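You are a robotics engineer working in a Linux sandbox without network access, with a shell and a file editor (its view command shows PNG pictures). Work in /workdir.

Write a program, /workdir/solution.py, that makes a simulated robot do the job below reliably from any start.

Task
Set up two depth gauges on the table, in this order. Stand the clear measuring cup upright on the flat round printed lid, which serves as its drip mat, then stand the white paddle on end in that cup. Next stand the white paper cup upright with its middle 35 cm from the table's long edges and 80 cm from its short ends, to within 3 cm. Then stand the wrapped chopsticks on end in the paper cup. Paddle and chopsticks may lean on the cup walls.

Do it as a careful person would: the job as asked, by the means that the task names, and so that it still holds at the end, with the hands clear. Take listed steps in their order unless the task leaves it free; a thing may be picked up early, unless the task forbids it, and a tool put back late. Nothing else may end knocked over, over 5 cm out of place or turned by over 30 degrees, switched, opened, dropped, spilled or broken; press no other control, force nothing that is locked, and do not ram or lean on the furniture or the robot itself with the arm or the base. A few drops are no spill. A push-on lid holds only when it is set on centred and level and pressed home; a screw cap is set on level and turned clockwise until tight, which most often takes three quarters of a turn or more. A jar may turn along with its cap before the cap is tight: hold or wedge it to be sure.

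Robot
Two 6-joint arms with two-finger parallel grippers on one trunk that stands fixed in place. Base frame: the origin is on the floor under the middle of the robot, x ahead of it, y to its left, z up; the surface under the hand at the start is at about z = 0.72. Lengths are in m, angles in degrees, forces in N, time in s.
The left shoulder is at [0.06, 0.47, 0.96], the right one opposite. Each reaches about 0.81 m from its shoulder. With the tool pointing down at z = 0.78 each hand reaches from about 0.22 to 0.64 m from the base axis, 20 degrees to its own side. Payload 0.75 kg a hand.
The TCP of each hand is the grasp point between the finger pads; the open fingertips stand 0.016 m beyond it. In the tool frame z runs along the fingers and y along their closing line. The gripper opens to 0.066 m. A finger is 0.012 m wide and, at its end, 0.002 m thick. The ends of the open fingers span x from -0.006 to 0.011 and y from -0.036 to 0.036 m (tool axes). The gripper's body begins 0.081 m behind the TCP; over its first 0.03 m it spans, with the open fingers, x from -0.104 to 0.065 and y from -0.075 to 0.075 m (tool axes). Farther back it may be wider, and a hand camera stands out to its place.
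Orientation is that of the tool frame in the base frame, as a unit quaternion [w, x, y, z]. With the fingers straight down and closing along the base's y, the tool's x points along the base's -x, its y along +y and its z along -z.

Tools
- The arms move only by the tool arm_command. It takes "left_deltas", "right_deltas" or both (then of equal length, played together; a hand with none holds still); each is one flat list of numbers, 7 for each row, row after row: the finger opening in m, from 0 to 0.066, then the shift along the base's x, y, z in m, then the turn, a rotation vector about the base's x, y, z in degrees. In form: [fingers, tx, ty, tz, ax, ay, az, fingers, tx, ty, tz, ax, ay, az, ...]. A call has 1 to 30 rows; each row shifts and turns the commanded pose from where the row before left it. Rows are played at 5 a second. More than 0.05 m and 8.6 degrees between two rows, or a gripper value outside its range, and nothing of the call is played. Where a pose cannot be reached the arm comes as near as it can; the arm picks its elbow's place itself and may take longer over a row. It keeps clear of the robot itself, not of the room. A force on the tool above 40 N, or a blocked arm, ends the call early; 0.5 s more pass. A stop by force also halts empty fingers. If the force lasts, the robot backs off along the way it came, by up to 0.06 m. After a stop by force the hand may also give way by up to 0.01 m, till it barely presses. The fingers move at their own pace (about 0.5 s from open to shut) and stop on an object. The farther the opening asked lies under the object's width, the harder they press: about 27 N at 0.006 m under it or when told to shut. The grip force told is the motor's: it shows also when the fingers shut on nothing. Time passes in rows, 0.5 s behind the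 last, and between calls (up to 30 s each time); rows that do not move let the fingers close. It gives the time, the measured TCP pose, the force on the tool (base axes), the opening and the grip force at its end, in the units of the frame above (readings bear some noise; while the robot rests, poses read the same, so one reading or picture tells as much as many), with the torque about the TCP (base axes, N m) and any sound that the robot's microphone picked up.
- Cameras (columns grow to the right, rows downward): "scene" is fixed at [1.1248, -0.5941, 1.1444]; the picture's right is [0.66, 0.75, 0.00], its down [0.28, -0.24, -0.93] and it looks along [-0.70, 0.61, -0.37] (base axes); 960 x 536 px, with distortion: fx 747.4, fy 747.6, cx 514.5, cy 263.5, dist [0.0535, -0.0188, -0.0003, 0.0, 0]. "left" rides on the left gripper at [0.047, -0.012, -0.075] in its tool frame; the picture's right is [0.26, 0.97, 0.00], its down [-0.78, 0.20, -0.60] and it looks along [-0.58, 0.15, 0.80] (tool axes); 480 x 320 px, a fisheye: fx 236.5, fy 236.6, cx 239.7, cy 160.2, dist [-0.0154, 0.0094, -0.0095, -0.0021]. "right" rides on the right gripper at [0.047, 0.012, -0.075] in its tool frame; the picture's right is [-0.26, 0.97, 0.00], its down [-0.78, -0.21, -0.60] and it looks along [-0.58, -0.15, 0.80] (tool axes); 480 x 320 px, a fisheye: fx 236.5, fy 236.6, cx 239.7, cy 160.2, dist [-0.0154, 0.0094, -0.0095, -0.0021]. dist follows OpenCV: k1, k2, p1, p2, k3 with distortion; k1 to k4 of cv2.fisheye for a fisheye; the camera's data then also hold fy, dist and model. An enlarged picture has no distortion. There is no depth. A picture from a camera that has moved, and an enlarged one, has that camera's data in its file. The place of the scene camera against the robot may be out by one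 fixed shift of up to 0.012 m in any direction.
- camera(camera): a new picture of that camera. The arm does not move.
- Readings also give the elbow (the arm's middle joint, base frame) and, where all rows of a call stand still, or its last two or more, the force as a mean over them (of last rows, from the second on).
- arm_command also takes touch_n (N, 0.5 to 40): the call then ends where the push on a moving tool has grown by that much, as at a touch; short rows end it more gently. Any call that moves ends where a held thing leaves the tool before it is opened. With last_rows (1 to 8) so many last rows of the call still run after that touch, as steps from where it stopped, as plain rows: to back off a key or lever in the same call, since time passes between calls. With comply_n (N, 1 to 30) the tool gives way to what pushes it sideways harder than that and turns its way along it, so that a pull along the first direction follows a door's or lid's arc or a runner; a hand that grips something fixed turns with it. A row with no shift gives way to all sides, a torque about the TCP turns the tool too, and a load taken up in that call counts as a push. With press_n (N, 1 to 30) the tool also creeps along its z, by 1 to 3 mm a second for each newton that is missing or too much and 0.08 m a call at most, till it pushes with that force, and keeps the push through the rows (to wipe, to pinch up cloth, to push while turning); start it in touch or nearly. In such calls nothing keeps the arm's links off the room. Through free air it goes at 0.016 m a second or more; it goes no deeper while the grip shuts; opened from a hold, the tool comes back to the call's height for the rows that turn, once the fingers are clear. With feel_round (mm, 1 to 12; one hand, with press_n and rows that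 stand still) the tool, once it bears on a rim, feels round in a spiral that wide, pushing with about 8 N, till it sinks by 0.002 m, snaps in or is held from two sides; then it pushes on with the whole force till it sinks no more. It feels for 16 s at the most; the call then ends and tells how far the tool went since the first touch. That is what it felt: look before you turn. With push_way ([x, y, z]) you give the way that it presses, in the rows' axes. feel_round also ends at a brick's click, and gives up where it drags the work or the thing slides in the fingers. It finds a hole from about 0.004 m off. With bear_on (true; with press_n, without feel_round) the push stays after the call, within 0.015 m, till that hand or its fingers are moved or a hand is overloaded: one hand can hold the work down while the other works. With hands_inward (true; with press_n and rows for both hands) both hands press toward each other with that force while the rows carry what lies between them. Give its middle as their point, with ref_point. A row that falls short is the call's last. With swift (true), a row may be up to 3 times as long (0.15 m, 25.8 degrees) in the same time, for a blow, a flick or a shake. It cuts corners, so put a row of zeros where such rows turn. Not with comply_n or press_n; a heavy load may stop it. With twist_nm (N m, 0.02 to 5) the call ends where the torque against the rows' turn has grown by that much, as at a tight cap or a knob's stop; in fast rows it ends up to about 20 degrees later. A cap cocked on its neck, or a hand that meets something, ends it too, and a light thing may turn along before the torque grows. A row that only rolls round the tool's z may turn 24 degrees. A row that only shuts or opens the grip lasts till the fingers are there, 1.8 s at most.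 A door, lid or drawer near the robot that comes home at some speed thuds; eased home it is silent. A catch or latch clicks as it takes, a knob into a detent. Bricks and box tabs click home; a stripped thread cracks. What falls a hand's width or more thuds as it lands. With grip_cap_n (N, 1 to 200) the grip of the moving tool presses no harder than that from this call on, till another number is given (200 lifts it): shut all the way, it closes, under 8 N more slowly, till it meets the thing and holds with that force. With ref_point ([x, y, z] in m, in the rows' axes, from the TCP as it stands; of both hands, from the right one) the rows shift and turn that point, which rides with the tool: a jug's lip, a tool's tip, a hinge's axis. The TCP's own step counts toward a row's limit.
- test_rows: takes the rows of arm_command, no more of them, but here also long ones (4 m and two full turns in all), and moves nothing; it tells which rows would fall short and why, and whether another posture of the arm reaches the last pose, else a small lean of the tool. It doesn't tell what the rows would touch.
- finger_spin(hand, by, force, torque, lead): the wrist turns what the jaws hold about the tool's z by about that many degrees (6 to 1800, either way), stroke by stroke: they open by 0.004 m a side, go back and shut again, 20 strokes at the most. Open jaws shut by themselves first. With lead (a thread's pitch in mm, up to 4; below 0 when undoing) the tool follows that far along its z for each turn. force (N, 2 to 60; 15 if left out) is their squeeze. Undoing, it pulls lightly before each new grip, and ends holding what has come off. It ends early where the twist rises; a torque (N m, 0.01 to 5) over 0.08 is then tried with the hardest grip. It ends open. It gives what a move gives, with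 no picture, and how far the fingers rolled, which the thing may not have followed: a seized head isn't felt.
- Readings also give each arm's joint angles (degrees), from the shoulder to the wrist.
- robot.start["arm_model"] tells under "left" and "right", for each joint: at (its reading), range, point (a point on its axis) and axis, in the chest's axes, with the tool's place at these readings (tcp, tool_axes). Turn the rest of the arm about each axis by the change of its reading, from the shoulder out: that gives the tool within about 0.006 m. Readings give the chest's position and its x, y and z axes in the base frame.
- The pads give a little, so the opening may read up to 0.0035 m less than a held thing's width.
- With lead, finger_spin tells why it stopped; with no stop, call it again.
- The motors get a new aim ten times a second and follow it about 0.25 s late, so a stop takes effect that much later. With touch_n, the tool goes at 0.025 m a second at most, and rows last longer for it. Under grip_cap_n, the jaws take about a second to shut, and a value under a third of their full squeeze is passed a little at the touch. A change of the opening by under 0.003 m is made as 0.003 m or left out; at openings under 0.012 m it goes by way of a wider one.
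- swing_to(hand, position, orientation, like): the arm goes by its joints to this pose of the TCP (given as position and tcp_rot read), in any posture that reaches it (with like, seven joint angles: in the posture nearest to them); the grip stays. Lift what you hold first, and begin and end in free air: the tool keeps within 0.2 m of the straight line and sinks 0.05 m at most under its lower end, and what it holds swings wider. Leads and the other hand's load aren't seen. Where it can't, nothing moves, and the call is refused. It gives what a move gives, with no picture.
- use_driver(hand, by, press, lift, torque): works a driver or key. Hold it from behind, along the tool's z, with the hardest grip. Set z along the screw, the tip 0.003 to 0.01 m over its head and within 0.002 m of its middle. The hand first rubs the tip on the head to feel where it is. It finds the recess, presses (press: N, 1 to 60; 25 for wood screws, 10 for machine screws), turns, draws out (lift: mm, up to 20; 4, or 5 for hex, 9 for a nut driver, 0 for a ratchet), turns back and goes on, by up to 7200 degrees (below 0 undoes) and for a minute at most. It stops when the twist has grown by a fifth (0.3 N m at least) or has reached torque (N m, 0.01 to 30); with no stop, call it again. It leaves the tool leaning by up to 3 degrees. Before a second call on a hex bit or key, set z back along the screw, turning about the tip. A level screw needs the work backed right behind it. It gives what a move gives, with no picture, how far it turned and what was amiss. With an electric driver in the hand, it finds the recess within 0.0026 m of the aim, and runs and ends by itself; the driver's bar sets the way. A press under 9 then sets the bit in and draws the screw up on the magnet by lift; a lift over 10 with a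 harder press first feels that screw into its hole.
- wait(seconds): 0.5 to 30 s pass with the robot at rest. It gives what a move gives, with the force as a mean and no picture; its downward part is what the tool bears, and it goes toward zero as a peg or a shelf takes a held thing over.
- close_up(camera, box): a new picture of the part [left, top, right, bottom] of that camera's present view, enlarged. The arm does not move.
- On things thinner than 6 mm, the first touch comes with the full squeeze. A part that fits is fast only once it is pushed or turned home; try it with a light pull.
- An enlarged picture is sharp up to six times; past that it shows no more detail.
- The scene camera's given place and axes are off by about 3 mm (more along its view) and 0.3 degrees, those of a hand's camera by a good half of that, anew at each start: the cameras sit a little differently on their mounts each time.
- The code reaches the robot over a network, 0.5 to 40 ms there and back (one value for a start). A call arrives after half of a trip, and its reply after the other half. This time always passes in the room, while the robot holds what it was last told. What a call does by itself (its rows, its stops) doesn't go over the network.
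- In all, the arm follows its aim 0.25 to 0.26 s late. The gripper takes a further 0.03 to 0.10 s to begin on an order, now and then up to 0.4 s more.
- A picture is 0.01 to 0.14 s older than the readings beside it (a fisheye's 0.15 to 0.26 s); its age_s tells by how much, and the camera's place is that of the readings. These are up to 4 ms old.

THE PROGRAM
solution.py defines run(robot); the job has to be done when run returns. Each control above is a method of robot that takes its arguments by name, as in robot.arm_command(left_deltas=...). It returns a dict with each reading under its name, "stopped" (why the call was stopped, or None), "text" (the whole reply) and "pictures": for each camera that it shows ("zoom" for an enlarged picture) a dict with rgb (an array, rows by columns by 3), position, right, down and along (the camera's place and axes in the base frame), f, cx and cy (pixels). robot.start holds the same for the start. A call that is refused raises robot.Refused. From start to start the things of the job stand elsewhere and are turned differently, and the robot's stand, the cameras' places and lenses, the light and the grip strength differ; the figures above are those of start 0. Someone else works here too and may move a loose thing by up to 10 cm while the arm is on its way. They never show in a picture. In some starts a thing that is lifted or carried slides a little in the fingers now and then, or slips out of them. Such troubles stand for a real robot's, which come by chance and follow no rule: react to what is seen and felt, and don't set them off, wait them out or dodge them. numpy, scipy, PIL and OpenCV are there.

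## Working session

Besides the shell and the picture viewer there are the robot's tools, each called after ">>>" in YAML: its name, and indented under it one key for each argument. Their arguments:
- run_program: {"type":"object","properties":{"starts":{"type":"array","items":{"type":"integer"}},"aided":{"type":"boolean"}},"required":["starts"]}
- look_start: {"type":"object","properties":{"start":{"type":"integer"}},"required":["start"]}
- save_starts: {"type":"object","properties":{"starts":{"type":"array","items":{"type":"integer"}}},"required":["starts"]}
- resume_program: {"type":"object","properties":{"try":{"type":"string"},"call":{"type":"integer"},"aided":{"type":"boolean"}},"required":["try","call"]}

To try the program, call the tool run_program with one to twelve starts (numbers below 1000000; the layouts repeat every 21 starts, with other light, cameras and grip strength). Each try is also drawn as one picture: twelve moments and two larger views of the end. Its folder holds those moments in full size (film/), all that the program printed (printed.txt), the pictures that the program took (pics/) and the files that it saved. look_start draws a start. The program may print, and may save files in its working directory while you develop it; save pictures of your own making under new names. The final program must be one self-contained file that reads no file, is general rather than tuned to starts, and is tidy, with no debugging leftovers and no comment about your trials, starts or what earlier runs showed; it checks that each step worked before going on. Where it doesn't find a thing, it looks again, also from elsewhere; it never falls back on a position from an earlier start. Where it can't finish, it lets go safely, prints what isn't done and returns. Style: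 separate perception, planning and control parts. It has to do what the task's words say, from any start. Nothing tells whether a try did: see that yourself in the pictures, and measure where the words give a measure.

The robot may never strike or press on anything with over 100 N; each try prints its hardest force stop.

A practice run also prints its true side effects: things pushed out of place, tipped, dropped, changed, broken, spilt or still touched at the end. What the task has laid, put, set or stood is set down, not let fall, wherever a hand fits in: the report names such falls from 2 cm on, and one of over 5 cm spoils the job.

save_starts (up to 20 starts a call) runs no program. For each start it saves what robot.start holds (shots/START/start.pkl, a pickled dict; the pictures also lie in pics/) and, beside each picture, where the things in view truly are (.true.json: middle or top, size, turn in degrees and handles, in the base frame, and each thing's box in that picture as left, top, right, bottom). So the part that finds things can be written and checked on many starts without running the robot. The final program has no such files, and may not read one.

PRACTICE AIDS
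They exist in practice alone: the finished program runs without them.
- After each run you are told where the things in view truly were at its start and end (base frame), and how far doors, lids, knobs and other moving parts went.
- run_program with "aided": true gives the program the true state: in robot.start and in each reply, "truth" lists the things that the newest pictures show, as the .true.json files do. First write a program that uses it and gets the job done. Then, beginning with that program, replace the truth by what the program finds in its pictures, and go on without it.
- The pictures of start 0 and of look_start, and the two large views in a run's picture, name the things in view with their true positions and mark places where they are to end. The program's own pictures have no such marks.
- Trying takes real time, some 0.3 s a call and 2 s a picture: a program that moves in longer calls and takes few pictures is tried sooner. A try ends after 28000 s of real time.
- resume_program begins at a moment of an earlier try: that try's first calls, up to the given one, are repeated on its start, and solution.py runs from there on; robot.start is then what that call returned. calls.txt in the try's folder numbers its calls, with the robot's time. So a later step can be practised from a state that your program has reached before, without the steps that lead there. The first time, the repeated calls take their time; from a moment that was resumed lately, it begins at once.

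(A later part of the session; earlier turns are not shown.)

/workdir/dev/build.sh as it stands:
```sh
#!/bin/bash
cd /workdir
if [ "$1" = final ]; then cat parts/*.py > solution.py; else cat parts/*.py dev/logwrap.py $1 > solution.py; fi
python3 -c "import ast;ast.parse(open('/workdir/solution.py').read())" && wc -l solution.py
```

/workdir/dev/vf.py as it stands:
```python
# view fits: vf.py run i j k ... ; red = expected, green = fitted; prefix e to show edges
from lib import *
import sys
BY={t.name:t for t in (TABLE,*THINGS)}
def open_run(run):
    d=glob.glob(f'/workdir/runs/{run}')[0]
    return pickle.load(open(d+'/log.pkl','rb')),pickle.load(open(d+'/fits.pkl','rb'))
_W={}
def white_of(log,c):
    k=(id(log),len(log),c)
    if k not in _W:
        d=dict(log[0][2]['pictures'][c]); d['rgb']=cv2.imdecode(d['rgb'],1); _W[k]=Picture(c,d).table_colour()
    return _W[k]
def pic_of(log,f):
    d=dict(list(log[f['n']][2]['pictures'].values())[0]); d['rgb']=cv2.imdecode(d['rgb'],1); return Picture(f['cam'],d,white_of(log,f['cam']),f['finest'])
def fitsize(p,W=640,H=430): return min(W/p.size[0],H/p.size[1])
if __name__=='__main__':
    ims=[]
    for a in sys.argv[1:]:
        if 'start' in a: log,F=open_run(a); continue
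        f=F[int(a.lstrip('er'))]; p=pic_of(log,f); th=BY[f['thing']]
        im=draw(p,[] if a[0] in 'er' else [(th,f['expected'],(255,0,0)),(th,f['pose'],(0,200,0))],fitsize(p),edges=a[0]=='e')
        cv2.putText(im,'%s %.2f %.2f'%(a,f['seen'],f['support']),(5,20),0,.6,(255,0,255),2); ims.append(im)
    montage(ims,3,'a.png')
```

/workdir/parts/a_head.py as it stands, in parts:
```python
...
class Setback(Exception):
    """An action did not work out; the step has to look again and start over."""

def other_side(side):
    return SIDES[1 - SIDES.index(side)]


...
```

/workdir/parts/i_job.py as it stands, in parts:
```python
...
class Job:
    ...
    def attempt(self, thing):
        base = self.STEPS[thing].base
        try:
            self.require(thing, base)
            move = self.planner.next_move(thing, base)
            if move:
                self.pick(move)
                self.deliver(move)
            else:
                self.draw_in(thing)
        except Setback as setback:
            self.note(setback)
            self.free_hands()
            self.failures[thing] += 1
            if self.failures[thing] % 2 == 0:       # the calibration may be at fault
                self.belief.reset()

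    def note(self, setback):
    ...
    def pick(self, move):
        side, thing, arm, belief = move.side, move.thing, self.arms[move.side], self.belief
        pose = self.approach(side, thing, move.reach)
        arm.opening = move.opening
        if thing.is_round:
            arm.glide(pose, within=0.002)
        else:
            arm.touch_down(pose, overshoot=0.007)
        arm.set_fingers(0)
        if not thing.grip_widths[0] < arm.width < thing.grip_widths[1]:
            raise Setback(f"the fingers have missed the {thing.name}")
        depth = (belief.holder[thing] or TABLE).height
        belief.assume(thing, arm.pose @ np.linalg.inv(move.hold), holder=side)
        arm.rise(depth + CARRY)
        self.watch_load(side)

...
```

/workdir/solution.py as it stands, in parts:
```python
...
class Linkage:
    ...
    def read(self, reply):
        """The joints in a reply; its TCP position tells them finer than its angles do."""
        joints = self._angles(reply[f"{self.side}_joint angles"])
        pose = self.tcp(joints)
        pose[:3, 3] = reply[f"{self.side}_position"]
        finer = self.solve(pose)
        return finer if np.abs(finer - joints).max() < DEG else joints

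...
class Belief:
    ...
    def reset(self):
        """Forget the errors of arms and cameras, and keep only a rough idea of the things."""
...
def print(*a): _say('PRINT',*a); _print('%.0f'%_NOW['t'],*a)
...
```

>>> run_program:
  starts: [317,503,11,22,39,512,29,315]
  aided: true

```text
start 317: the program ran to its end; ended at 427 s after 297 calls; force stops 0; side effects: none; picture: runs/045_start317/film.png
truly, at the start (base frame, m): measuring cup middle [0.678, -0.451, 0.765], turned 57.0 degrees; moulded cup lid middle [0.471, -0.278, 0.722], turned -172.0 degrees; mixing paddle middle [0.678, 0.221, 0.724], turned -72.0 degrees; beaker top [0.678, -0.451, 0.724], turned 57.0 degrees; paper cup middle [0.331, -0.278, 0.773], turned -70.0 degrees; first drawing table top [0.45, -0.1, 0.72], turned 180.0 degrees; wrapped chopsticks middle [0.311, 0.286, 0.722], turned -64.0 degrees; line cup top [0.331, -0.278, 0.724], turned -70.0 degrees
truly, at the end (base frame, m): measuring cup middle [0.473, -0.276, 0.77], turned 157.0 degrees; moulded cup lid middle [0.472, -0.278, 0.722], turned -173.0 degrees; mixing paddle middle [0.498, -0.303, 0.824], turned 135.0 degrees; beaker top [0.473, -0.276, 0.729], turned 157.0 degrees; paper cup middle [0.445, -0.091, 0.773], turned -22.0 degrees; first drawing table top [0.45, -0.1, 0.72], turned 180.0 degrees; wrapped chopsticks middle [0.452, -0.061, 0.813], turned 77.0 degrees; line cup top [0.445, -0.091, 0.724], turned -22.0 degrees
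36 Setback: lost sight of the measuring cup.
226 CORRUPT before chopsticks
251 Setback: the fingers have missed the chopsticks.
277 Setback: the fingers have missed the paper cup.
298 Setback: the paper cup moved.

start 503: the program ran to its end; ended at 387 s after 264 calls; force stops 0; side effects: none; picture: runs/045_start503/film.png
truly, at the start (base frame, m): measuring cup middle [0.747, -0.36, 0.765], turned 179.0 degrees; moulded cup lid middle [0.669, -0.242, 0.722], turned -174.0 degrees; mixing paddle middle [0.622, 0.313, 0.724], turned 17.0 degrees; beaker top [0.747, -0.36, 0.724], turned 179.0 degrees; paper cup middle [0.403, -0.297, 0.773], turned 59.0 degrees; first drawing table top [0.45, 0.0, 0.72], turned 180.0 degrees; wrapped chopsticks middle [0.399, 0.347, 0.722], turned -75.0 degrees; line cup top [0.403, -0.297, 0.724], turned 59.0 degrees; soup spoon middle [0.555, -0.572, 0.726], turned 180.0 degrees
truly, at the end (base frame, m): measuring cup middle [0.671, -0.237, 0.77], turned 176.0 degrees; moulded cup lid middle [0.67, -0.242, 0.722], turned -174.0 degrees; mixing paddle middle [0.697, -0.21, 0.824], turned -134.0 degrees; beaker top [0.671, -0.237, 0.729], turned 176.0 degrees; paper cup middle [0.444, -0.01, 0.773], turned 31.0 degrees; first drawing table top [0.45, 0.0, 0.72], turned 180.0 degrees; wrapped chopsticks middle [0.473, -0.019, 0.813], turned 162.0 degrees; line cup top [0.444, -0.01, 0.724], turned 31.0 degrees; soup spoon middle [0.555, -0.572, 0.726], turned 180.0 degrees
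222 CORRUPT before chopsticks
245 Setback: the fingers have missed the chopsticks.
267 Setback: the fingers have missed the paper cup.
295 Setback: the fingers have missed the paper cup.

start 11: the program ran to its end; ended at 360 s after 234 calls; force stops 0; side effects: none; picture: runs/045_start11/film.png
truly, at the start (base frame, m): measuring cup middle [0.636, -0.433, 0.765], turned -135.0 degrees; moulded cup lid middle [0.631, -0.193, 0.722], turned -135.0 degrees; mixing paddle middle [0.697, 0.262, 0.724], turned -66.0 degrees; beaker top [0.636, -0.433, 0.724], turned -135.0 degrees; paper cup middle [0.283, -0.26, 0.773], turned 96.0 degrees; first drawing table top [0.5, -0.05, 0.72], turned 180.0 degrees; wrapped chopsticks middle [0.314, 0.215, 0.722], turned -153.0 degrees; line cup top [0.283, -0.26, 0.724], turned 96.0 degrees; soup spoon middle [0.527, -0.55, 0.726], turned 180.0 degrees
truly, at the end (base frame, m): measuring cup middle [0.633, -0.194, 0.77], turned -146.0 degrees; moulded cup lid middle [0.631, -0.194, 0.722], turned -135.0 degrees; mixing paddle middle [0.621, -0.228, 0.825], turned 71.0 degrees; beaker top [0.633, -0.194, 0.729], turned -146.0 degrees; paper cup middle [0.496, -0.048, 0.773], turned -58.0 degrees; first drawing table top [0.5, -0.05, 0.72], turned 180.0 degrees; wrapped chopsticks middle [0.5, -0.017, 0.813], turned -98.0 degrees; line cup top [0.496, -0.048, 0.724], turned -58.0 degrees; soup spoon middle [0.527, -0.55, 0.726], turned 180.0 degrees
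178 CORRUPT before paper cup
195 Setback: the fingers have missed the paper cup.
216 Setback: the fingers have missed the paper cup.

start 22: the program ran to its end; ended at 403 s after 292 calls; force stops 0; side effects: none; picture: runs/045_start22/film.png
truly, at the start (base frame, m): measuring cup middle [0.761, -0.482, 0.765], turned 34.0 degrees; moulded cup lid middle [0.624, -0.145, 0.722], turned -155.0 degrees; mixing paddle middle [0.602, 0.266, 0.724], turned 34.0 degrees; beaker top [0.761, -0.482, 0.724], turned 34.0 degrees; paper cup middle [0.514, -0.272, 0.773], turned -1.0 degrees; first drawing table top [0.5, -0.1, 0.72], turned -180.0 degrees; wrapped chopsticks middle [0.338, 0.261, 0.722], turned -136.0 degrees; line cup top [0.514, -0.272, 0.724], turned -1.0 degrees
truly, at the end (base frame, m): measuring cup middle [0.63, -0.143, 0.77], turned 14.0 degrees; moulded cup lid middle [0.624, -0.145, 0.722], turned -155.0 degrees; mixing paddle middle [0.667, -0.14, 0.824], turned -176.0 degrees; beaker top [0.63, -0.143, 0.729], turned 14.0 degrees; paper cup middle [0.503, -0.098, 0.773], turned 31.0 degrees; first drawing table top [0.5, -0.1, 0.72], turned -180.0 degrees; wrapped chopsticks middle [0.502, -0.068, 0.813], turned -89.0 degrees; line cup top [0.503, -0.098, 0.724], turned 31.0 degrees
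77 CORRUPT before paddle
92 Setback: the paddle moved.
106 Setback: the paddle moved.

start 39: the program ran to its end; ended at 342 s after 232 calls; force stops 0; side effects: none; picture: runs/045_start39/film.png
truly, at the start (base frame, m): measuring cup middle [0.683, -0.497, 0.765], turned -125.0 degrees; moulded cup lid middle [0.683, -0.296, 0.722], turned 36.0 degrees; mixing paddle middle [0.677, 0.211, 0.724], turned 93.0 degrees; beaker top [0.683, -0.497, 0.724], turned -125.0 degrees; paper cup middle [0.333, -0.372, 0.773], turned -117.0 degrees; first drawing table top [0.5, 0.0, 0.72], turned -180.0 degrees; wrapped chopsticks middle [0.425, 0.118, 0.722], turned 164.0 degrees; line cup top [0.333, -0.372, 0.724], turned -117.0 degrees
truly, at the end (base frame, m): measuring cup middle [0.686, -0.3, 0.77], turned -115.0 degrees; moulded cup lid middle [0.684, -0.297, 0.722], turned 36.0 degrees; mixing paddle middle [0.662, -0.327, 0.824], turned 48.0 degrees; beaker top [0.686, -0.3, 0.729], turned -115.0 degrees; paper cup middle [0.499, 0.005, 0.773], turned 175.0 degrees; first drawing table top [0.5, 0.0, 0.72], turned -180.0 degrees; wrapped chopsticks middle [0.511, -0.024, 0.813], turned -65.0 degrees; line cup top [0.499, 0.005, 0.724], turned 175.0 degrees
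23 CORRUPT before measuring cup
36 Setback: lost sight of the measuring cup.
56 Setback: the fingers have missed the measuring cup.

start 512: the program ran to its end; ended at 384 s after 251 calls; force stops 6, the hardest at 40 N; side effects: none; picture: runs/045_start512/film.png
truly, at the start (base frame, m): measuring cup middle [0.641, -0.374, 0.765], turned -171.0 degrees; moulded cup lid middle [0.692, -0.175, 0.722], turned 143.0 degrees; mixing paddle middle [0.616, 0.09, 0.724], turned -99.0 degrees; beaker top [0.641, -0.374, 0.724], turned -171.0 degrees; paper cup middle [0.412, -0.284, 0.773], turned -14.0 degrees; first drawing table top [0.55, 0.0, 0.72], turned -180.0 degrees; wrapped chopsticks middle [0.385, 0.263, 0.722], turned -46.0 degrees; line cup top [0.412, -0.284, 0.724], turned -14.0 degrees
truly, at the end (base frame, m): measuring cup middle [0.691, -0.176, 0.77], turned 138.0 degrees; moulded cup lid middle [0.692, -0.176, 0.722], turned 143.0 degrees; mixing paddle middle [0.675, -0.208, 0.825], turned 64.0 degrees; beaker top [0.691, -0.176, 0.729], turned 138.0 degrees; paper cup middle [0.556, 0.006, 0.773], turned -97.0 degrees; first drawing table top [0.55, 0.0, 0.72], turned -180.0 degrees; wrapped chopsticks middle [0.583, -0.008, 0.813], turned 151.0 degrees; line cup top [0.556, 0.006, 0.724], turned -97.0 degrees
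22 CORRUPT before measuring cup
46 Setback: the fingers have missed the measuring cup.
72 Setback: the fingers have missed the measuring cup.
132 Setback: the right arm is held up.

start 29: the program ran to its end; ended at 383 s after 254 calls; force stops 2, the hardest at 40 N; side effects: none; picture: runs/045_start29/film.png
truly, at the start (base frame, m): measuring cup middle [0.641, -0.374, 0.765], turned -171.0 degrees; moulded cup lid middle [0.692, -0.175, 0.722], turned 143.0 degrees; mixing paddle middle [0.616, 0.09, 0.724], turned -99.0 degrees; beaker top [0.641, -0.374, 0.724], turned -171.0 degrees; paper cup middle [0.412, -0.284, 0.773], turned -14.0 degrees; first drawing table top [0.55, 0.0, 0.72], turned 180.0 degrees; wrapped chopsticks middle [0.385, 0.263, 0.722], turned -46.0 degrees; line cup top [0.412, -0.284, 0.724], turned -14.0 degrees; soup spoon middle [0.655, -0.589, 0.726], turned 180.0 degrees
truly, at the end (base frame, m): measuring cup middle [0.692, -0.176, 0.77], turned 142.0 degrees; moulded cup lid middle [0.693, -0.175, 0.722], turned 143.0 degrees; mixing paddle middle [0.675, -0.209, 0.825], turned 62.0 degrees; beaker top [0.692, -0.176, 0.729], turned 142.0 degrees; paper cup middle [0.546, 0.005, 0.773], turned 107.0 degrees; first drawing table top [0.55, 0.0, 0.72], turned 180.0 degrees; wrapped chopsticks middle [0.573, -0.01, 0.813], turned 159.0 degrees; line cup top [0.546, 0.005, 0.724], turned 107.0 degrees
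34 Setback: lost sight of the measuring cup.
81 CORRUPT before paddle
155 Setback: the paddle moved.
185 Setback: the fingers have missed the paddle.

start 315: the program ran to its end; ended at 354 s after 235 calls; force stops 0; side effects: none; picture: runs/045_start315/film.png
truly, at the start (base frame, m): measuring cup middle [0.588, -0.372, 0.765], turned 52.0 degrees; moulded cup lid middle [0.499, -0.19, 0.722], turned -179.0 degrees; mixing paddle middle [0.605, 0.312, 0.724], turned -125.0 degrees; beaker top [0.588, -0.372, 0.724], turned 52.0 degrees; paper cup middle [0.27, -0.278, 0.773], turned 115.0 degrees; first drawing table top [0.5, -0.05, 0.72], turned 180.0 degrees; wrapped chopsticks middle [0.293, 0.104, 0.722], turned 164.0 degrees; line cup top [0.27, -0.278, 0.724], turned 115.0 degrees; soup spoon middle [0.487, -0.55, 0.726], turned 180.0 degrees
truly, at the end (base frame, m): measuring cup middle [0.502, -0.192, 0.77], turned 81.0 degrees; moulded cup lid middle [0.499, -0.191, 0.722], turned -179.0 degrees; mixing paddle middle [0.528, -0.218, 0.824], turned 135.0 degrees; beaker top [0.502, -0.192, 0.729], turned 81.0 degrees; paper cup middle [0.498, -0.049, 0.773], turned 13.0 degrees; first drawing table top [0.5, -0.05, 0.72], turned 180.0 degrees; wrapped chopsticks middle [0.468, -0.041, 0.813], turned -13.0 degrees; line cup top [0.498, -0.049, 0.724], turned 13.0 degrees; soup spoon middle [0.487, -0.55, 0.726], turned 180.0 degrees
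66 CORRUPT before paddle
142 Setback: the fingers have missed the paddle.
174 Setback: the fingers have missed the paddle.
```

```bash
cd /workdir; grep -h -B1 -A1 '!!!' runs/045_start512/trace.txt | sed -E 's/ +/ /g' | cut -c1-170; echo; grep -h -B1 -A2 '!!!' runs/045_start29/trace.txt | sed -E 's/ +/ /g' | cut -c1-170; echo;  grep -h -B4 'held up' runs/044_start314/trace.txt runs/045_start512/trace.txt | sed -E 's/ +/ /g' | cut -c1-170; cd dev; timeout 300 python3 health.py 045 | sed -E 's/[0-9.]+ fit[0-9]+ [^;]*(; |$)//g'
```

```text
 125.6 #83 fit94 sw lid seen 0.82 sup 0.97 sur 0 tint 0.46 [1 1 -0 0 -0 0] OK at [0.691 -0.178 0.723] err [-1.1 -2.9 0.6] tilt 0.0/0
 129.3 #84 !!! stopped in row 8 (right hand): the force on the tool passed its limit at 40 N (the readings are from after the stop); the commanded pose is now the measure
 129.3 #84 move r to [0.665 -0.150 0.830] q [26 64 31 9 57 -25] off [2.5 -2.8 5.8] 2.2deg F [-32 -16 1] w 0.0047 drag 5
 130.9 #85 !!! stopped in row 6 (right hand): the force on the tool passed its limit at 40 N (the readings are from after the stop); the commanded pose is now the measure
 130.9 #85 move r to [0.665 -0.150 0.830] q [26 63 36 10 52 -27] off [-1.6 -1.5 -13.0] 1.8deg F [-29 -14 -0] w 0.0047 drag 5
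 132.5 #86 !!! stopped in row 5 (right hand): the force on the tool passed its limit at 40 N (the readings are from after the stop); the commanded pose is now the measure
 132.5 #86 move r to [0.665 -0.151 0.830] q [26 63 37 11 51 -27] off [-0.9 -0.5 -16.0] 1.2deg F [21 9 0] w 0.0047 drag 5
--
 132.5 #86 LIFT_CLEAR
 134.5 #87 !!! stopped in row 7 (right hand): the force on the tool passed its limit at 40 N (the readings are from after the stop); the commanded pose is now the measure
 134.5 #87 move r to [0.664 -0.151 0.846] q [26 63 34 10 55 -26] off [1.3 -0.5 -7.6] 0.5deg F [14 8 2] w 0.0047 drag 5
--
 134.5 #88 PLACE
 136.8 #89 !!! stopped in row 4 (right hand): the force on the tool passed its limit at 40 N (the readings are from after the stop); the commanded pose is now the measure
 136.8 #89 move r to [0.665 -0.150 0.845] q [26 62 36 10 54 -25] off [-1.8 -1.9 -12.6] 1.3deg F [-11 -6 -1] w 0.0047 drag 5
--
 149.0 #101 move r to [0.666 -0.150 0.815] q [26 64 36 9 50 -23] off [2.4 1.5 -1.0] 0.9deg F [32 15 -4] w 0.0047 drag 5
 150.5 #102 !!! stopped in row 4 (right hand): the force on the tool passed its limit at 40 N (the readings are from after the stop); the commanded pose is now the measur
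 150.5 #102 move r to [0.666 -0.150 0.811] q [26 64 38 10 49 -23] off [-0.9 1.6 -1.8] 0.6deg F [4 1 1] w 0.0047 drag 5

 295.0 #195 fit250 sw paper seen 0.91 sup 0.86 sur 1 tint 0.25 [1 5 -0 0 0 -1] OK at [0.559 0.009 0.799] err [-0.4 4.4 0.5] tilt 2.8/3
 297.7 #196 !!! stopped in row 6 (right hand): the force on the tool passed its limit at 40 N (the readings are from after the stop); the commanded pose is now the measur
 297.7 #196 move r to [0.514 0.023 0.837] q [44 60 37 11 58 -37] off [5.7 -2.2 3.6] 1.9deg F [-25 -24 0] w 0.0022 drag 5
 299.4 #197 move r to [0.514 0.023 0.837] q [45 59 42 11 54 -38] off [0.3 -2.2 -15.2] 1.2deg F [28 27 -6] w 0.0022 drag 4
--
 311.5 #206 move r to [0.512 0.021 0.885] q [45 56 36 10 62 -37] off [3.3 1.2 -4.4] 0.5deg F [-4 -4 -9] w 0.0282 drag 4
 312.5 #207 !!! stopped in row 2 (right hand): the force on the tool passed its limit at 40 N (the readings are from after the stop); the commanded pose is now the measur
 312.5 #207 fingers r 0.066 -> 0.066 0.0
 312.5 #208 fit255 rw table seen 0.33 sup 1.00 sur 1 tint 0.00 [-2 0 -1 0 0 0] OK at [0.553 0.010 0.720] err [3.2 9.9 0.0] tilt 0.0/None sd [4 4]

 63.8 #40 fit24 sw measur seen 0.98 sup 0.88 sur 0 tint 1.00 [1 0 1 0 -0 0] OK at [0.737 -0.366 0.768] err [-9.7 -6.0 3.3] tilt 0.0/0
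 66.5 #41 move r to [0.730 -0.403 0.805] q [8 60 45 -9 44 24] off [0.8 0.2 2.7] 0.8deg F [-11 -2 6] w 0.0281 drag 6
 67.8 #42 move r to [0.730 -0.403 0.805] q [8 61 45 -8 45 23] off [-2.8 -0.3 -3.6] 0.8deg F [-32 -4 2] w 0.0281 drag 6
 69.6 #43 move r to [0.730 -0.403 0.805] q [8 61 43 -8 45 23] off [5.4 0.7 11.2] 1.1deg F [-20 -3 -2] w 0.0281 drag 6
 69.6 #43 PRINT Setback: the right arm is held up.
--
 130.9 #85 !!! stopped in row 6 (right hand): the force on the tool passed its limit at 40 N (the readings are from after the stop); the commanded pose is now the measure
 130.9 #85 move r to [0.665 -0.150 0.830] q [26 63 36 10 52 -27] off [-1.6 -1.5 -13.0] 1.8deg F [-29 -14 -0] w 0.0047 drag 5
 132.5 #86 !!! stopped in row 5 (right hand): the force on the tool passed its limit at 40 N (the readings are from after the stop); the commanded pose is now the measure
 132.5 #86 move r to [0.665 -0.151 0.830] q [26 63 37 11 51 -27] off [-0.9 -0.5 -16.0] 1.2deg F [21 9 0] w 0.0047 drag 5
 132.5 #86 PRINT Setback: the right arm is held up.
045_start11 
045_start22 233 MOVE uring cup [ 6  2  0] tilt 0
045_start29 137.8 fit1
045_start315 
045_start317 295.2
045_start39 36 MOVE uring cup [ 22  65   0] tilt 0; 36 MOVE uring cup [ 3  8  0] tilt 0; 36 MOVE uri
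045_start503 28
045_start512 
```

```bash
cd /workdir; python3 - <<'E'
def edit(p,pairs):
    s=open(p).read()
    for a,b in pairs:
        assert s.count(a)==1,a
        s=s.replace(a,b)
    open(p,'w').write(s)
edit('parts/a_head.py',[('''def other_side(side):
''','''class Miss(Setback):
    """A thing was not where it had just been seen."""


def other_side(side):
''')])
edit('parts/i_job.py',[('''            if self.failures[thing] % 2 == 0:       # the calibration may be at fault
                self.belief.reset()
''','''            if isinstance(setback, Miss) or self.failures[thing] % 2 == 0:
                self.belief.reset()     # the calibration may be at fault
'''),('raise Setback(f"the fingers have missed','raise Miss(f"the fingers have missed')])
E
dev/build.sh final; cp solution.py dev/solution_046.py; awk 'length>100' solution.py; grep -n -i -E "debug|truth|pickle|open\(|imwrite|todo|start [0-9]|trial|run [0-9]" solution.py; grep -n "print(" solution.py; python3 -m pyflakes solution.py 2>&1 | head
python3 - <<'E'
import ast,re
s=open('/workdir/solution.py').read(); t=ast.parse(s); names=set()
for n in ast.walk(t):
    if isinstance(n,(ast.FunctionDef,ast.ClassDef)): names.add(n.name)
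    if isinstance(n,ast.Name) and isinstance(n.ctx,ast.Store): names.add(n.id)
    if isinstance(n,ast.Attribute) and isinstance(n.ctx,ast.Store): names.add(n.attr)
    if isinstance(n,ast.alias): names.add(n.asname or n.name)
print('used once:',[n for n in names if len(re.findall(r'\b'+n+r'\b',s))<2])
E
```

```text
1769 solution.py
1555:            print(f"Not done: the {thing.name} {self.STEPS[thing].words}.")
1575:        print(f"Setback: {setback}.")
python3.13: No module named pyflakes
used once: []
```

>>> run_program:
  starts: [600,601,602,603,604,605,606,607,608,609,610,611]

```text
start 600: the program ran to its end; ended at 258 s after 179 calls; force stops 0; side effects: none; picture: runs/046_start600/film.png
truly, at the start (base frame, m): measuring cup middle [0.571, -0.293, 0.765], turned 125.0 degrees; moulded cup lid middle [0.377, -0.128, 0.722], turned 27.0 degrees; mixing paddle middle [0.551, 0.195, 0.724], turned -97.0 degrees; beaker top [0.571, -0.293, 0.724], turned 125.0 degrees; paper cup middle [0.244, -0.273, 0.773], turned 77.0 degrees; first drawing table top [0.55, 0.0, 0.72], turned 180.0 degrees; wrapped chopsticks middle [0.379, 0.168, 0.722], turned 74.0 degrees; line cup top [0.244, -0.273, 0.724], turned 77.0 degrees; soup spoon middle [0.489, -0.5, 0.726], turned 180.0 degrees
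truly, at the end (base frame, m): measuring cup middle [0.374, -0.124, 0.77], turned 172.0 degrees; moulded cup lid middle [0.377, -0.127, 0.722], turned 27.0 degrees; mixing paddle middle [0.365, -0.088, 0.825], turned -74.0 degrees; beaker top [0.374, -0.124, 0.729], turned 172.0 degrees; paper cup middle [0.553, -0.001, 0.773], turned -30.0 degrees; first drawing table top [0.55, 0.0, 0.72], turned 180.0 degrees; wrapped chopsticks middle [0.539, 0.027, 0.813], turned 116.0 degrees; line cup top [0.553, -0.001, 0.724], turned -30.0 degrees; soup spoon middle [0.489, -0.5, 0.726], turned 180.0 degrees
Setback: the paddle slipped out of the fingers.

start 601: the program ran to its end; ended at 275 s after 194 calls; force stops 0; side effects: none; picture: runs/046_start601/film.png
truly, at the start (base frame, m): measuring cup middle [0.736, -0.306, 0.765], turned 13.0 degrees; moulded cup lid middle [0.62, -0.105, 0.722], turned -124.0 degrees; mixing paddle middle [0.692, 0.201, 0.724], turned 117.0 degrees; beaker top [0.736, -0.306, 0.724], turned 13.0 degrees; paper cup middle [0.329, -0.356, 0.773], turned -10.0 degrees; first drawing table top [0.45, 0.0, 0.72], turned 180.0 degrees; wrapped chopsticks middle [0.383, 0.095, 0.722], turned 9.0 degrees; line cup top [0.329, -0.356, 0.724], turned -10.0 degrees; soup spoon middle [0.555, -0.545, 0.726], turned 180.0 degrees
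truly, at the end (base frame, m): measuring cup middle [0.618, -0.105, 0.77], turned 43.0 degrees; moulded cup lid middle [0.62, -0.106, 0.722], turned -124.0 degrees; mixing paddle middle [0.615, -0.142, 0.825], turned 85.0 degrees; beaker top [0.618, -0.105, 0.729], turned 43.0 degrees; paper cup middle [0.451, -0.001, 0.773], turned -66.0 degrees; first drawing table top [0.45, 0.0, 0.72], turned 180.0 degrees; wrapped chopsticks middle [0.45, -0.032, 0.813], turned 96.0 degrees; line cup top [0.451, -0.001, 0.724], turned -66.0 degrees; soup spoon middle [0.555, -0.545, 0.726], turned 180.0 degrees

start 602: the program ran to its end; ended at 267 s after 191 calls; force stops 0; side effects: none; picture: runs/046_start602/film.png
truly, at the start (base frame, m): measuring cup middle [0.449, -0.431, 0.765], turned -99.0 degrees; moulded cup lid middle [0.532, -0.254, 0.722], turned -148.0 degrees; mixing paddle middle [0.509, 0.154, 0.724], turned -146.0 degrees; beaker top [0.449, -0.431, 0.724], turned -99.0 degrees; paper cup middle [0.304, -0.44, 0.773], turned -159.0 degrees; first drawing table top [0.55, -0.1, 0.72], turned -180.0 degrees; wrapped chopsticks middle [0.351, 0.139, 0.722], turned 104.0 degrees; line cup top [0.304, -0.44, 0.724], turned -159.0 degrees; soup spoon middle [0.488, -0.6, 0.726], turned 180.0 degrees
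truly, at the end (base frame, m): measuring cup middle [0.535, -0.257, 0.77], turned -95.0 degrees; moulded cup lid middle [0.532, -0.254, 0.722], turned -148.0 degrees; mixing paddle middle [0.559, -0.285, 0.824], turned 132.0 degrees; beaker top [0.535, -0.257, 0.729], turned -95.0 degrees; paper cup middle [0.551, -0.095, 0.773], turned -48.0 degrees; first drawing table top [0.55, -0.1, 0.72], turned -180.0 degrees; wrapped chopsticks middle [0.521, -0.089, 0.813], turned -9.0 degrees; line cup top [0.551, -0.095, 0.724], turned -48.0 degrees; soup spoon middle [0.488, -0.6, 0.726], turned 180.0 degrees
Setback: lost sight of the paddle.

start 603: the program ran to its end; ended at 247 s after 176 calls; force stops 0; side effects: none; picture: runs/046_start603/film.png
truly, at the start (base frame, m): measuring cup middle [0.637, -0.32, 0.765], turned 60.0 degrees; moulded cup lid middle [0.532, -0.158, 0.722], turned -63.0 degrees; mixing paddle middle [0.504, 0.353, 0.724], turned 88.0 degrees; beaker top [0.637, -0.32, 0.724], turned 60.0 degrees; paper cup middle [0.254, -0.106, 0.773], turned -50.0 degrees; first drawing table top [0.55, 0.0, 0.72], turned 180.0 degrees; wrapped chopsticks middle [0.256, 0.329, 0.722], turned 86.0 degrees; line cup top [0.254, -0.106, 0.724], turned -50.0 degrees; soup spoon middle [0.502, -0.5, 0.726], turned 180.0 degrees
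truly, at the end (base frame, m): measuring cup middle [0.53, -0.156, 0.77], turned 91.0 degrees; moulded cup lid middle [0.53, -0.158, 0.722], turned -63.0 degrees; mixing paddle middle [0.5, -0.135, 0.824], turned -35.0 degrees; beaker top [0.53, -0.156, 0.729], turned 91.0 degrees; paper cup middle [0.554, -0.003, 0.773], turned -32.0 degrees; first drawing table top [0.55, 0.0, 0.72], turned 180.0 degrees; wrapped chopsticks middle [0.523, 0.0, 0.813], turned 175.0 degrees; line cup top [0.554, -0.003, 0.724], turned -32.0 degrees; soup spoon middle [0.502, -0.5, 0.726], turned 180.0 degrees
Setback: lost sight of the paper cup.

start 604: the program ran to its end; ended at 301 s after 214 calls; force stops 0; side effects: none; picture: runs/046_start604/film.png
truly, at the start (base frame, m): measuring cup middle [0.574, -0.339, 0.765], turned -99.0 degrees; moulded cup lid middle [0.514, -0.136, 0.722], turned -146.0 degrees; mixing paddle middle [0.639, 0.251, 0.724], turned 107.0 degrees; beaker top [0.574, -0.339, 0.724], turned -99.0 degrees; paper cup middle [0.457, -0.275, 0.773], turned 17.0 degrees; first drawing table top [0.5, 0.15, 0.72], turned 180.0 degrees; wrapped chopsticks middle [0.433, 0.354, 0.722], turned -159.0 degrees; line cup top [0.457, -0.275, 0.724], turned 17.0 degrees; soup spoon middle [0.605, -0.523, 0.726], turned 180.0 degrees
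truly, at the end (base frame, m): measuring cup middle [0.513, -0.137, 0.77], turned -45.0 degrees; moulded cup lid middle [0.514, -0.136, 0.722], turned -146.0 degrees; mixing paddle middle [0.521, -0.1, 0.824], turned -102.0 degrees; beaker top [0.513, -0.137, 0.729], turned -45.0 degrees; paper cup middle [0.501, 0.154, 0.773], turned 99.0 degrees; first drawing table top [0.5, 0.15, 0.72], turned 180.0 degrees; wrapped chopsticks middle [0.53, 0.164, 0.813], turned -168.0 degrees; line cup top [0.501, 0.154, 0.724], turned 99.0 degrees

start 605: the program ran to its end; ended at 336 s after 251 calls; force stops 0; side effects: none; picture: runs/046_start605/film.png
truly, at the start (base frame, m): measuring cup middle [0.521, -0.313, 0.765], turned 84.0 degrees; moulded cup lid middle [0.671, -0.176, 0.722], turned 143.0 degrees; mixing paddle middle [0.55, 0.126, 0.724], turned -103.0 degrees; beaker top [0.521, -0.313, 0.724], turned 84.0 degrees; paper cup middle [0.382, -0.306, 0.773], turned -161.0 degrees; first drawing table top [0.5, -0.05, 0.72], turned 180.0 degrees; wrapped chopsticks middle [0.377, 0.225, 0.722], turned 45.0 degrees; line cup top [0.382, -0.306, 0.724], turned -161.0 degrees; soup spoon middle [0.605, -0.585, 0.726], turned 180.0 degrees
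truly, at the end (base frame, m): measuring cup middle [0.663, -0.179, 0.77], turned 21.0 degrees; moulded cup lid middle [0.67, -0.178, 0.722], turned 143.0 degrees; mixing paddle middle [0.651, -0.214, 0.824], turned 71.0 degrees; beaker top [0.663, -0.179, 0.729], turned 21.0 degrees; paper cup middle [0.502, -0.044, 0.773], turned -86.0 degrees; first drawing table top [0.5, -0.05, 0.72], turned 180.0 degrees; wrapped chopsticks middle [0.502, -0.013, 0.813], turned 89.0 degrees; line cup top [0.502, -0.044, 0.724], turned -86.0 degrees
Setback: lost sight of the paddle.

start 606: the program ran to its end; ended at 297 s after 217 calls; force stops 0; side effects: none; picture: runs/046_start606/film.png
truly, at the start (base frame, m): measuring cup middle [0.683, -0.497, 0.765], turned -125.0 degrees; moulded cup lid middle [0.683, -0.296, 0.722], turned 36.0 degrees; mixing paddle middle [0.677, 0.211, 0.724], turned 93.0 degrees; beaker top [0.683, -0.497, 0.724], turned -125.0 degrees; paper cup middle [0.333, -0.372, 0.773], turned -117.0 degrees; first drawing table top [0.5, 0.0, 0.72], turned 180.0 degrees; wrapped chopsticks middle [0.425, 0.118, 0.722], turned 163.0 degrees; line cup top [0.333, -0.372, 0.724], turned -117.0 degrees
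truly, at the end (base frame, m): measuring cup middle [0.679, -0.293, 0.77], turned -125.0 degrees; moulded cup lid middle [0.681, -0.296, 0.722], turned 36.0 degrees; mixing paddle middle [0.647, -0.275, 0.824], turned -31.0 degrees; beaker top [0.679, -0.293, 0.729], turned -125.0 degrees; paper cup middle [0.501, 0.002, 0.773], turned -13.0 degrees; first drawing table top [0.5, 0.0, 0.72], turned 180.0 degrees; wrapped chopsticks middle [0.51, -0.027, 0.813], turned -67.0 degrees; line cup top [0.501, 0.002, 0.724], turned -13.0 degrees
Setback: lost sight of the measuring cup.

start 607: the program ran to its end; ended at 261 s after 189 calls; force stops 0; side effects: none; picture: runs/046_start607/film.png
truly, at the start (base frame, m): measuring cup middle [0.763, -0.395, 0.765], turned -108.0 degrees; moulded cup lid middle [0.496, -0.409, 0.722], turned 79.0 degrees; mixing paddle middle [0.566, 0.132, 0.724], turned 150.0 degrees; beaker top [0.763, -0.395, 0.724], turned -108.0 degrees; paper cup middle [0.334, -0.356, 0.773], turned 127.0 degrees; first drawing table top [0.5, 0.0, 0.72], turned 180.0 degrees; wrapped chopsticks middle [0.274, 0.15, 0.722], turned -52.0 degrees; line cup top [0.334, -0.356, 0.724], turned 127.0 degrees; soup spoon middle [0.605, -0.69, 0.726], turned 180.0 degrees
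truly, at the end (base frame, m): measuring cup middle [0.498, -0.411, 0.77], turned -28.0 degrees; moulded cup lid middle [0.496, -0.409, 0.722], turned 79.0 degrees; mixing paddle middle [0.521, -0.44, 0.824], turned 130.0 degrees; beaker top [0.498, -0.411, 0.729], turned -28.0 degrees; paper cup middle [0.501, 0.005, 0.773], turned -124.0 degrees; first drawing table top [0.5, 0.0, 0.72], turned 180.0 degrees; wrapped chopsticks middle [0.502, -0.025, 0.813], turned -89.0 degrees; line cup top [0.501, 0.005, 0.724], turned -124.0 degrees

start 608: the program ran to its end; ended at 266 s after 183 calls; force stops 0; side effects: none; picture: runs/046_start608/film.png
truly, at the start (base frame, m): measuring cup middle [0.747, -0.36, 0.765], turned 179.0 degrees; moulded cup lid middle [0.669, -0.242, 0.722], turned -174.0 degrees; mixing paddle middle [0.622, 0.313, 0.724], turned 17.0 degrees; beaker top [0.747, -0.36, 0.724], turned 179.0 degrees; paper cup middle [0.403, -0.297, 0.773], turned 59.0 degrees; first drawing table top [0.45, 0.0, 0.72], turned -180.0 degrees; wrapped chopsticks middle [0.399, 0.347, 0.722], turned -75.0 degrees; line cup top [0.403, -0.297, 0.724], turned 59.0 degrees; soup spoon middle [0.555, -0.572, 0.726], turned 180.0 degrees
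truly, at the end (base frame, m): measuring cup middle [0.668, -0.251, 0.77], turned -173.0 degrees; moulded cup lid middle [0.669, -0.242, 0.722], turned -174.0 degrees; mixing paddle middle [0.652, -0.284, 0.824], turned 64.0 degrees; beaker top [0.668, -0.251, 0.729], turned -173.0 degrees; paper cup middle [0.446, 0.0, 0.773], turned 160.0 degrees; first drawing table top [0.45, 0.0, 0.72], turned -180.0 degrees; wrapped chopsticks middle [0.477, -0.008, 0.813], turned 173.0 degrees; line cup top [0.446, 0.0, 0.724], turned 160.0 degrees; soup spoon middle [0.555, -0.572, 0.726], turned 180.0 degrees

start 609: the program ran to its end; ended at 289 s after 201 calls; force stops 0; side effects: none; picture: runs/046_start609/film.png
truly, at the start (base frame, m): measuring cup middle [0.588, -0.372, 0.765], turned 52.0 degrees; moulded cup lid middle [0.499, -0.19, 0.722], turned -179.0 degrees; mixing paddle middle [0.605, 0.312, 0.724], turned -125.0 degrees; beaker top [0.588, -0.372, 0.724], turned 52.0 degrees; paper cup middle [0.27, -0.278, 0.773], turned 115.0 degrees; first drawing table top [0.5, -0.05, 0.72], turned -180.0 degrees; wrapped chopsticks middle [0.293, 0.104, 0.722], turned 164.0 degrees; line cup top [0.27, -0.278, 0.724], turned 115.0 degrees; soup spoon middle [0.487, -0.55, 0.726], turned 180.0 degrees
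truly, at the end (base frame, m): measuring cup middle [0.504, -0.19, 0.77], turned 69.0 degrees; moulded cup lid middle [0.5, -0.19, 0.722], turned -179.0 degrees; mixing paddle middle [0.526, -0.22, 0.824], turned 127.0 degrees; beaker top [0.504, -0.19, 0.729], turned 69.0 degrees; paper cup middle [0.5, -0.049, 0.773], turned -130.0 degrees; first drawing table top [0.5, -0.05, 0.72], turned -180.0 degrees; wrapped chopsticks middle [0.47, -0.044, 0.813], turned -10.0 degrees; line cup top [0.5, -0.049, 0.724], turned -130.0 degrees; soup spoon middle [0.487, -0.55, 0.726], turned 180.0 degrees
Setback: lost sight of the measuring cup.

start 610: the program ran to its end; ended at 263 s after 187 calls; force stops 0; side effects: none; picture: runs/046_start610/film.png
truly, at the start (base frame, m): measuring cup middle [0.761, -0.482, 0.765], turned 34.0 degrees; moulded cup lid middle [0.624, -0.145, 0.722], turned -155.0 degrees; mixing paddle middle [0.602, 0.266, 0.724], turned 34.0 degrees; beaker top [0.761, -0.482, 0.724], turned 34.0 degrees; paper cup middle [0.514, -0.272, 0.773], turned -1.0 degrees; first drawing table top [0.5, -0.1, 0.72], turned -180.0 degrees; wrapped chopsticks middle [0.338, 0.261, 0.722], turned -136.0 degrees; line cup top [0.514, -0.272, 0.724], turned -1.0 degrees
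truly, at the end (base frame, m): measuring cup middle [0.625, -0.141, 0.77], turned 82.0 degrees; moulded cup lid middle [0.625, -0.144, 0.722], turned -155.0 degrees; mixing paddle middle [0.648, -0.112, 0.825], turned -128.0 degrees; beaker top [0.625, -0.141, 0.729], turned 82.0 degrees; paper cup middle [0.499, -0.098, 0.773], turned 47.0 degrees; first drawing table top [0.5, -0.1, 0.72], turned -180.0 degrees; wrapped chopsticks middle [0.498, -0.067, 0.813], turned -84.0 degrees; line cup top [0.499, -0.098, 0.724], turned 47.0 degrees

start 611: the program ran to its end; ended at 299 s after 207 calls; force stops 0; side effects: none; picture: runs/046_start611/film.png
truly, at the start (base frame, m): measuring cup middle [0.678, -0.451, 0.765], turned 57.0 degrees; moulded cup lid middle [0.471, -0.278, 0.722], turned -172.0 degrees; mixing paddle middle [0.678, 0.221, 0.724], turned -72.0 degrees; beaker top [0.678, -0.451, 0.724], turned 57.0 degrees; paper cup middle [0.331, -0.278, 0.773], turned -70.0 degrees; first drawing table top [0.45, -0.1, 0.72], turned -180.0 degrees; wrapped chopsticks middle [0.311, 0.286, 0.722], turned -64.0 degrees; line cup top [0.331, -0.278, 0.724], turned -70.0 degrees; soup spoon middle [0.604, -0.6, 0.726], turned 180.0 degrees
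truly, at the end (base frame, m): measuring cup middle [0.483, -0.285, 0.77], turned 109.0 degrees; moulded cup lid middle [0.471, -0.278, 0.722], turned -172.0 degrees; mixing paddle middle [0.509, -0.312, 0.824], turned 133.0 degrees; beaker top [0.483, -0.285, 0.729], turned 109.0 degrees; paper cup middle [0.451, -0.095, 0.773], turned -23.0 degrees; first drawing table top [0.45, -0.1, 0.72], turned -180.0 degrees; wrapped chopsticks middle [0.457, -0.065, 0.813], turned 75.0 degrees; line cup top [0.451, -0.095, 0.724], turned -23.0 degrees
Setback: the paddle slipped out of the fingers.
```

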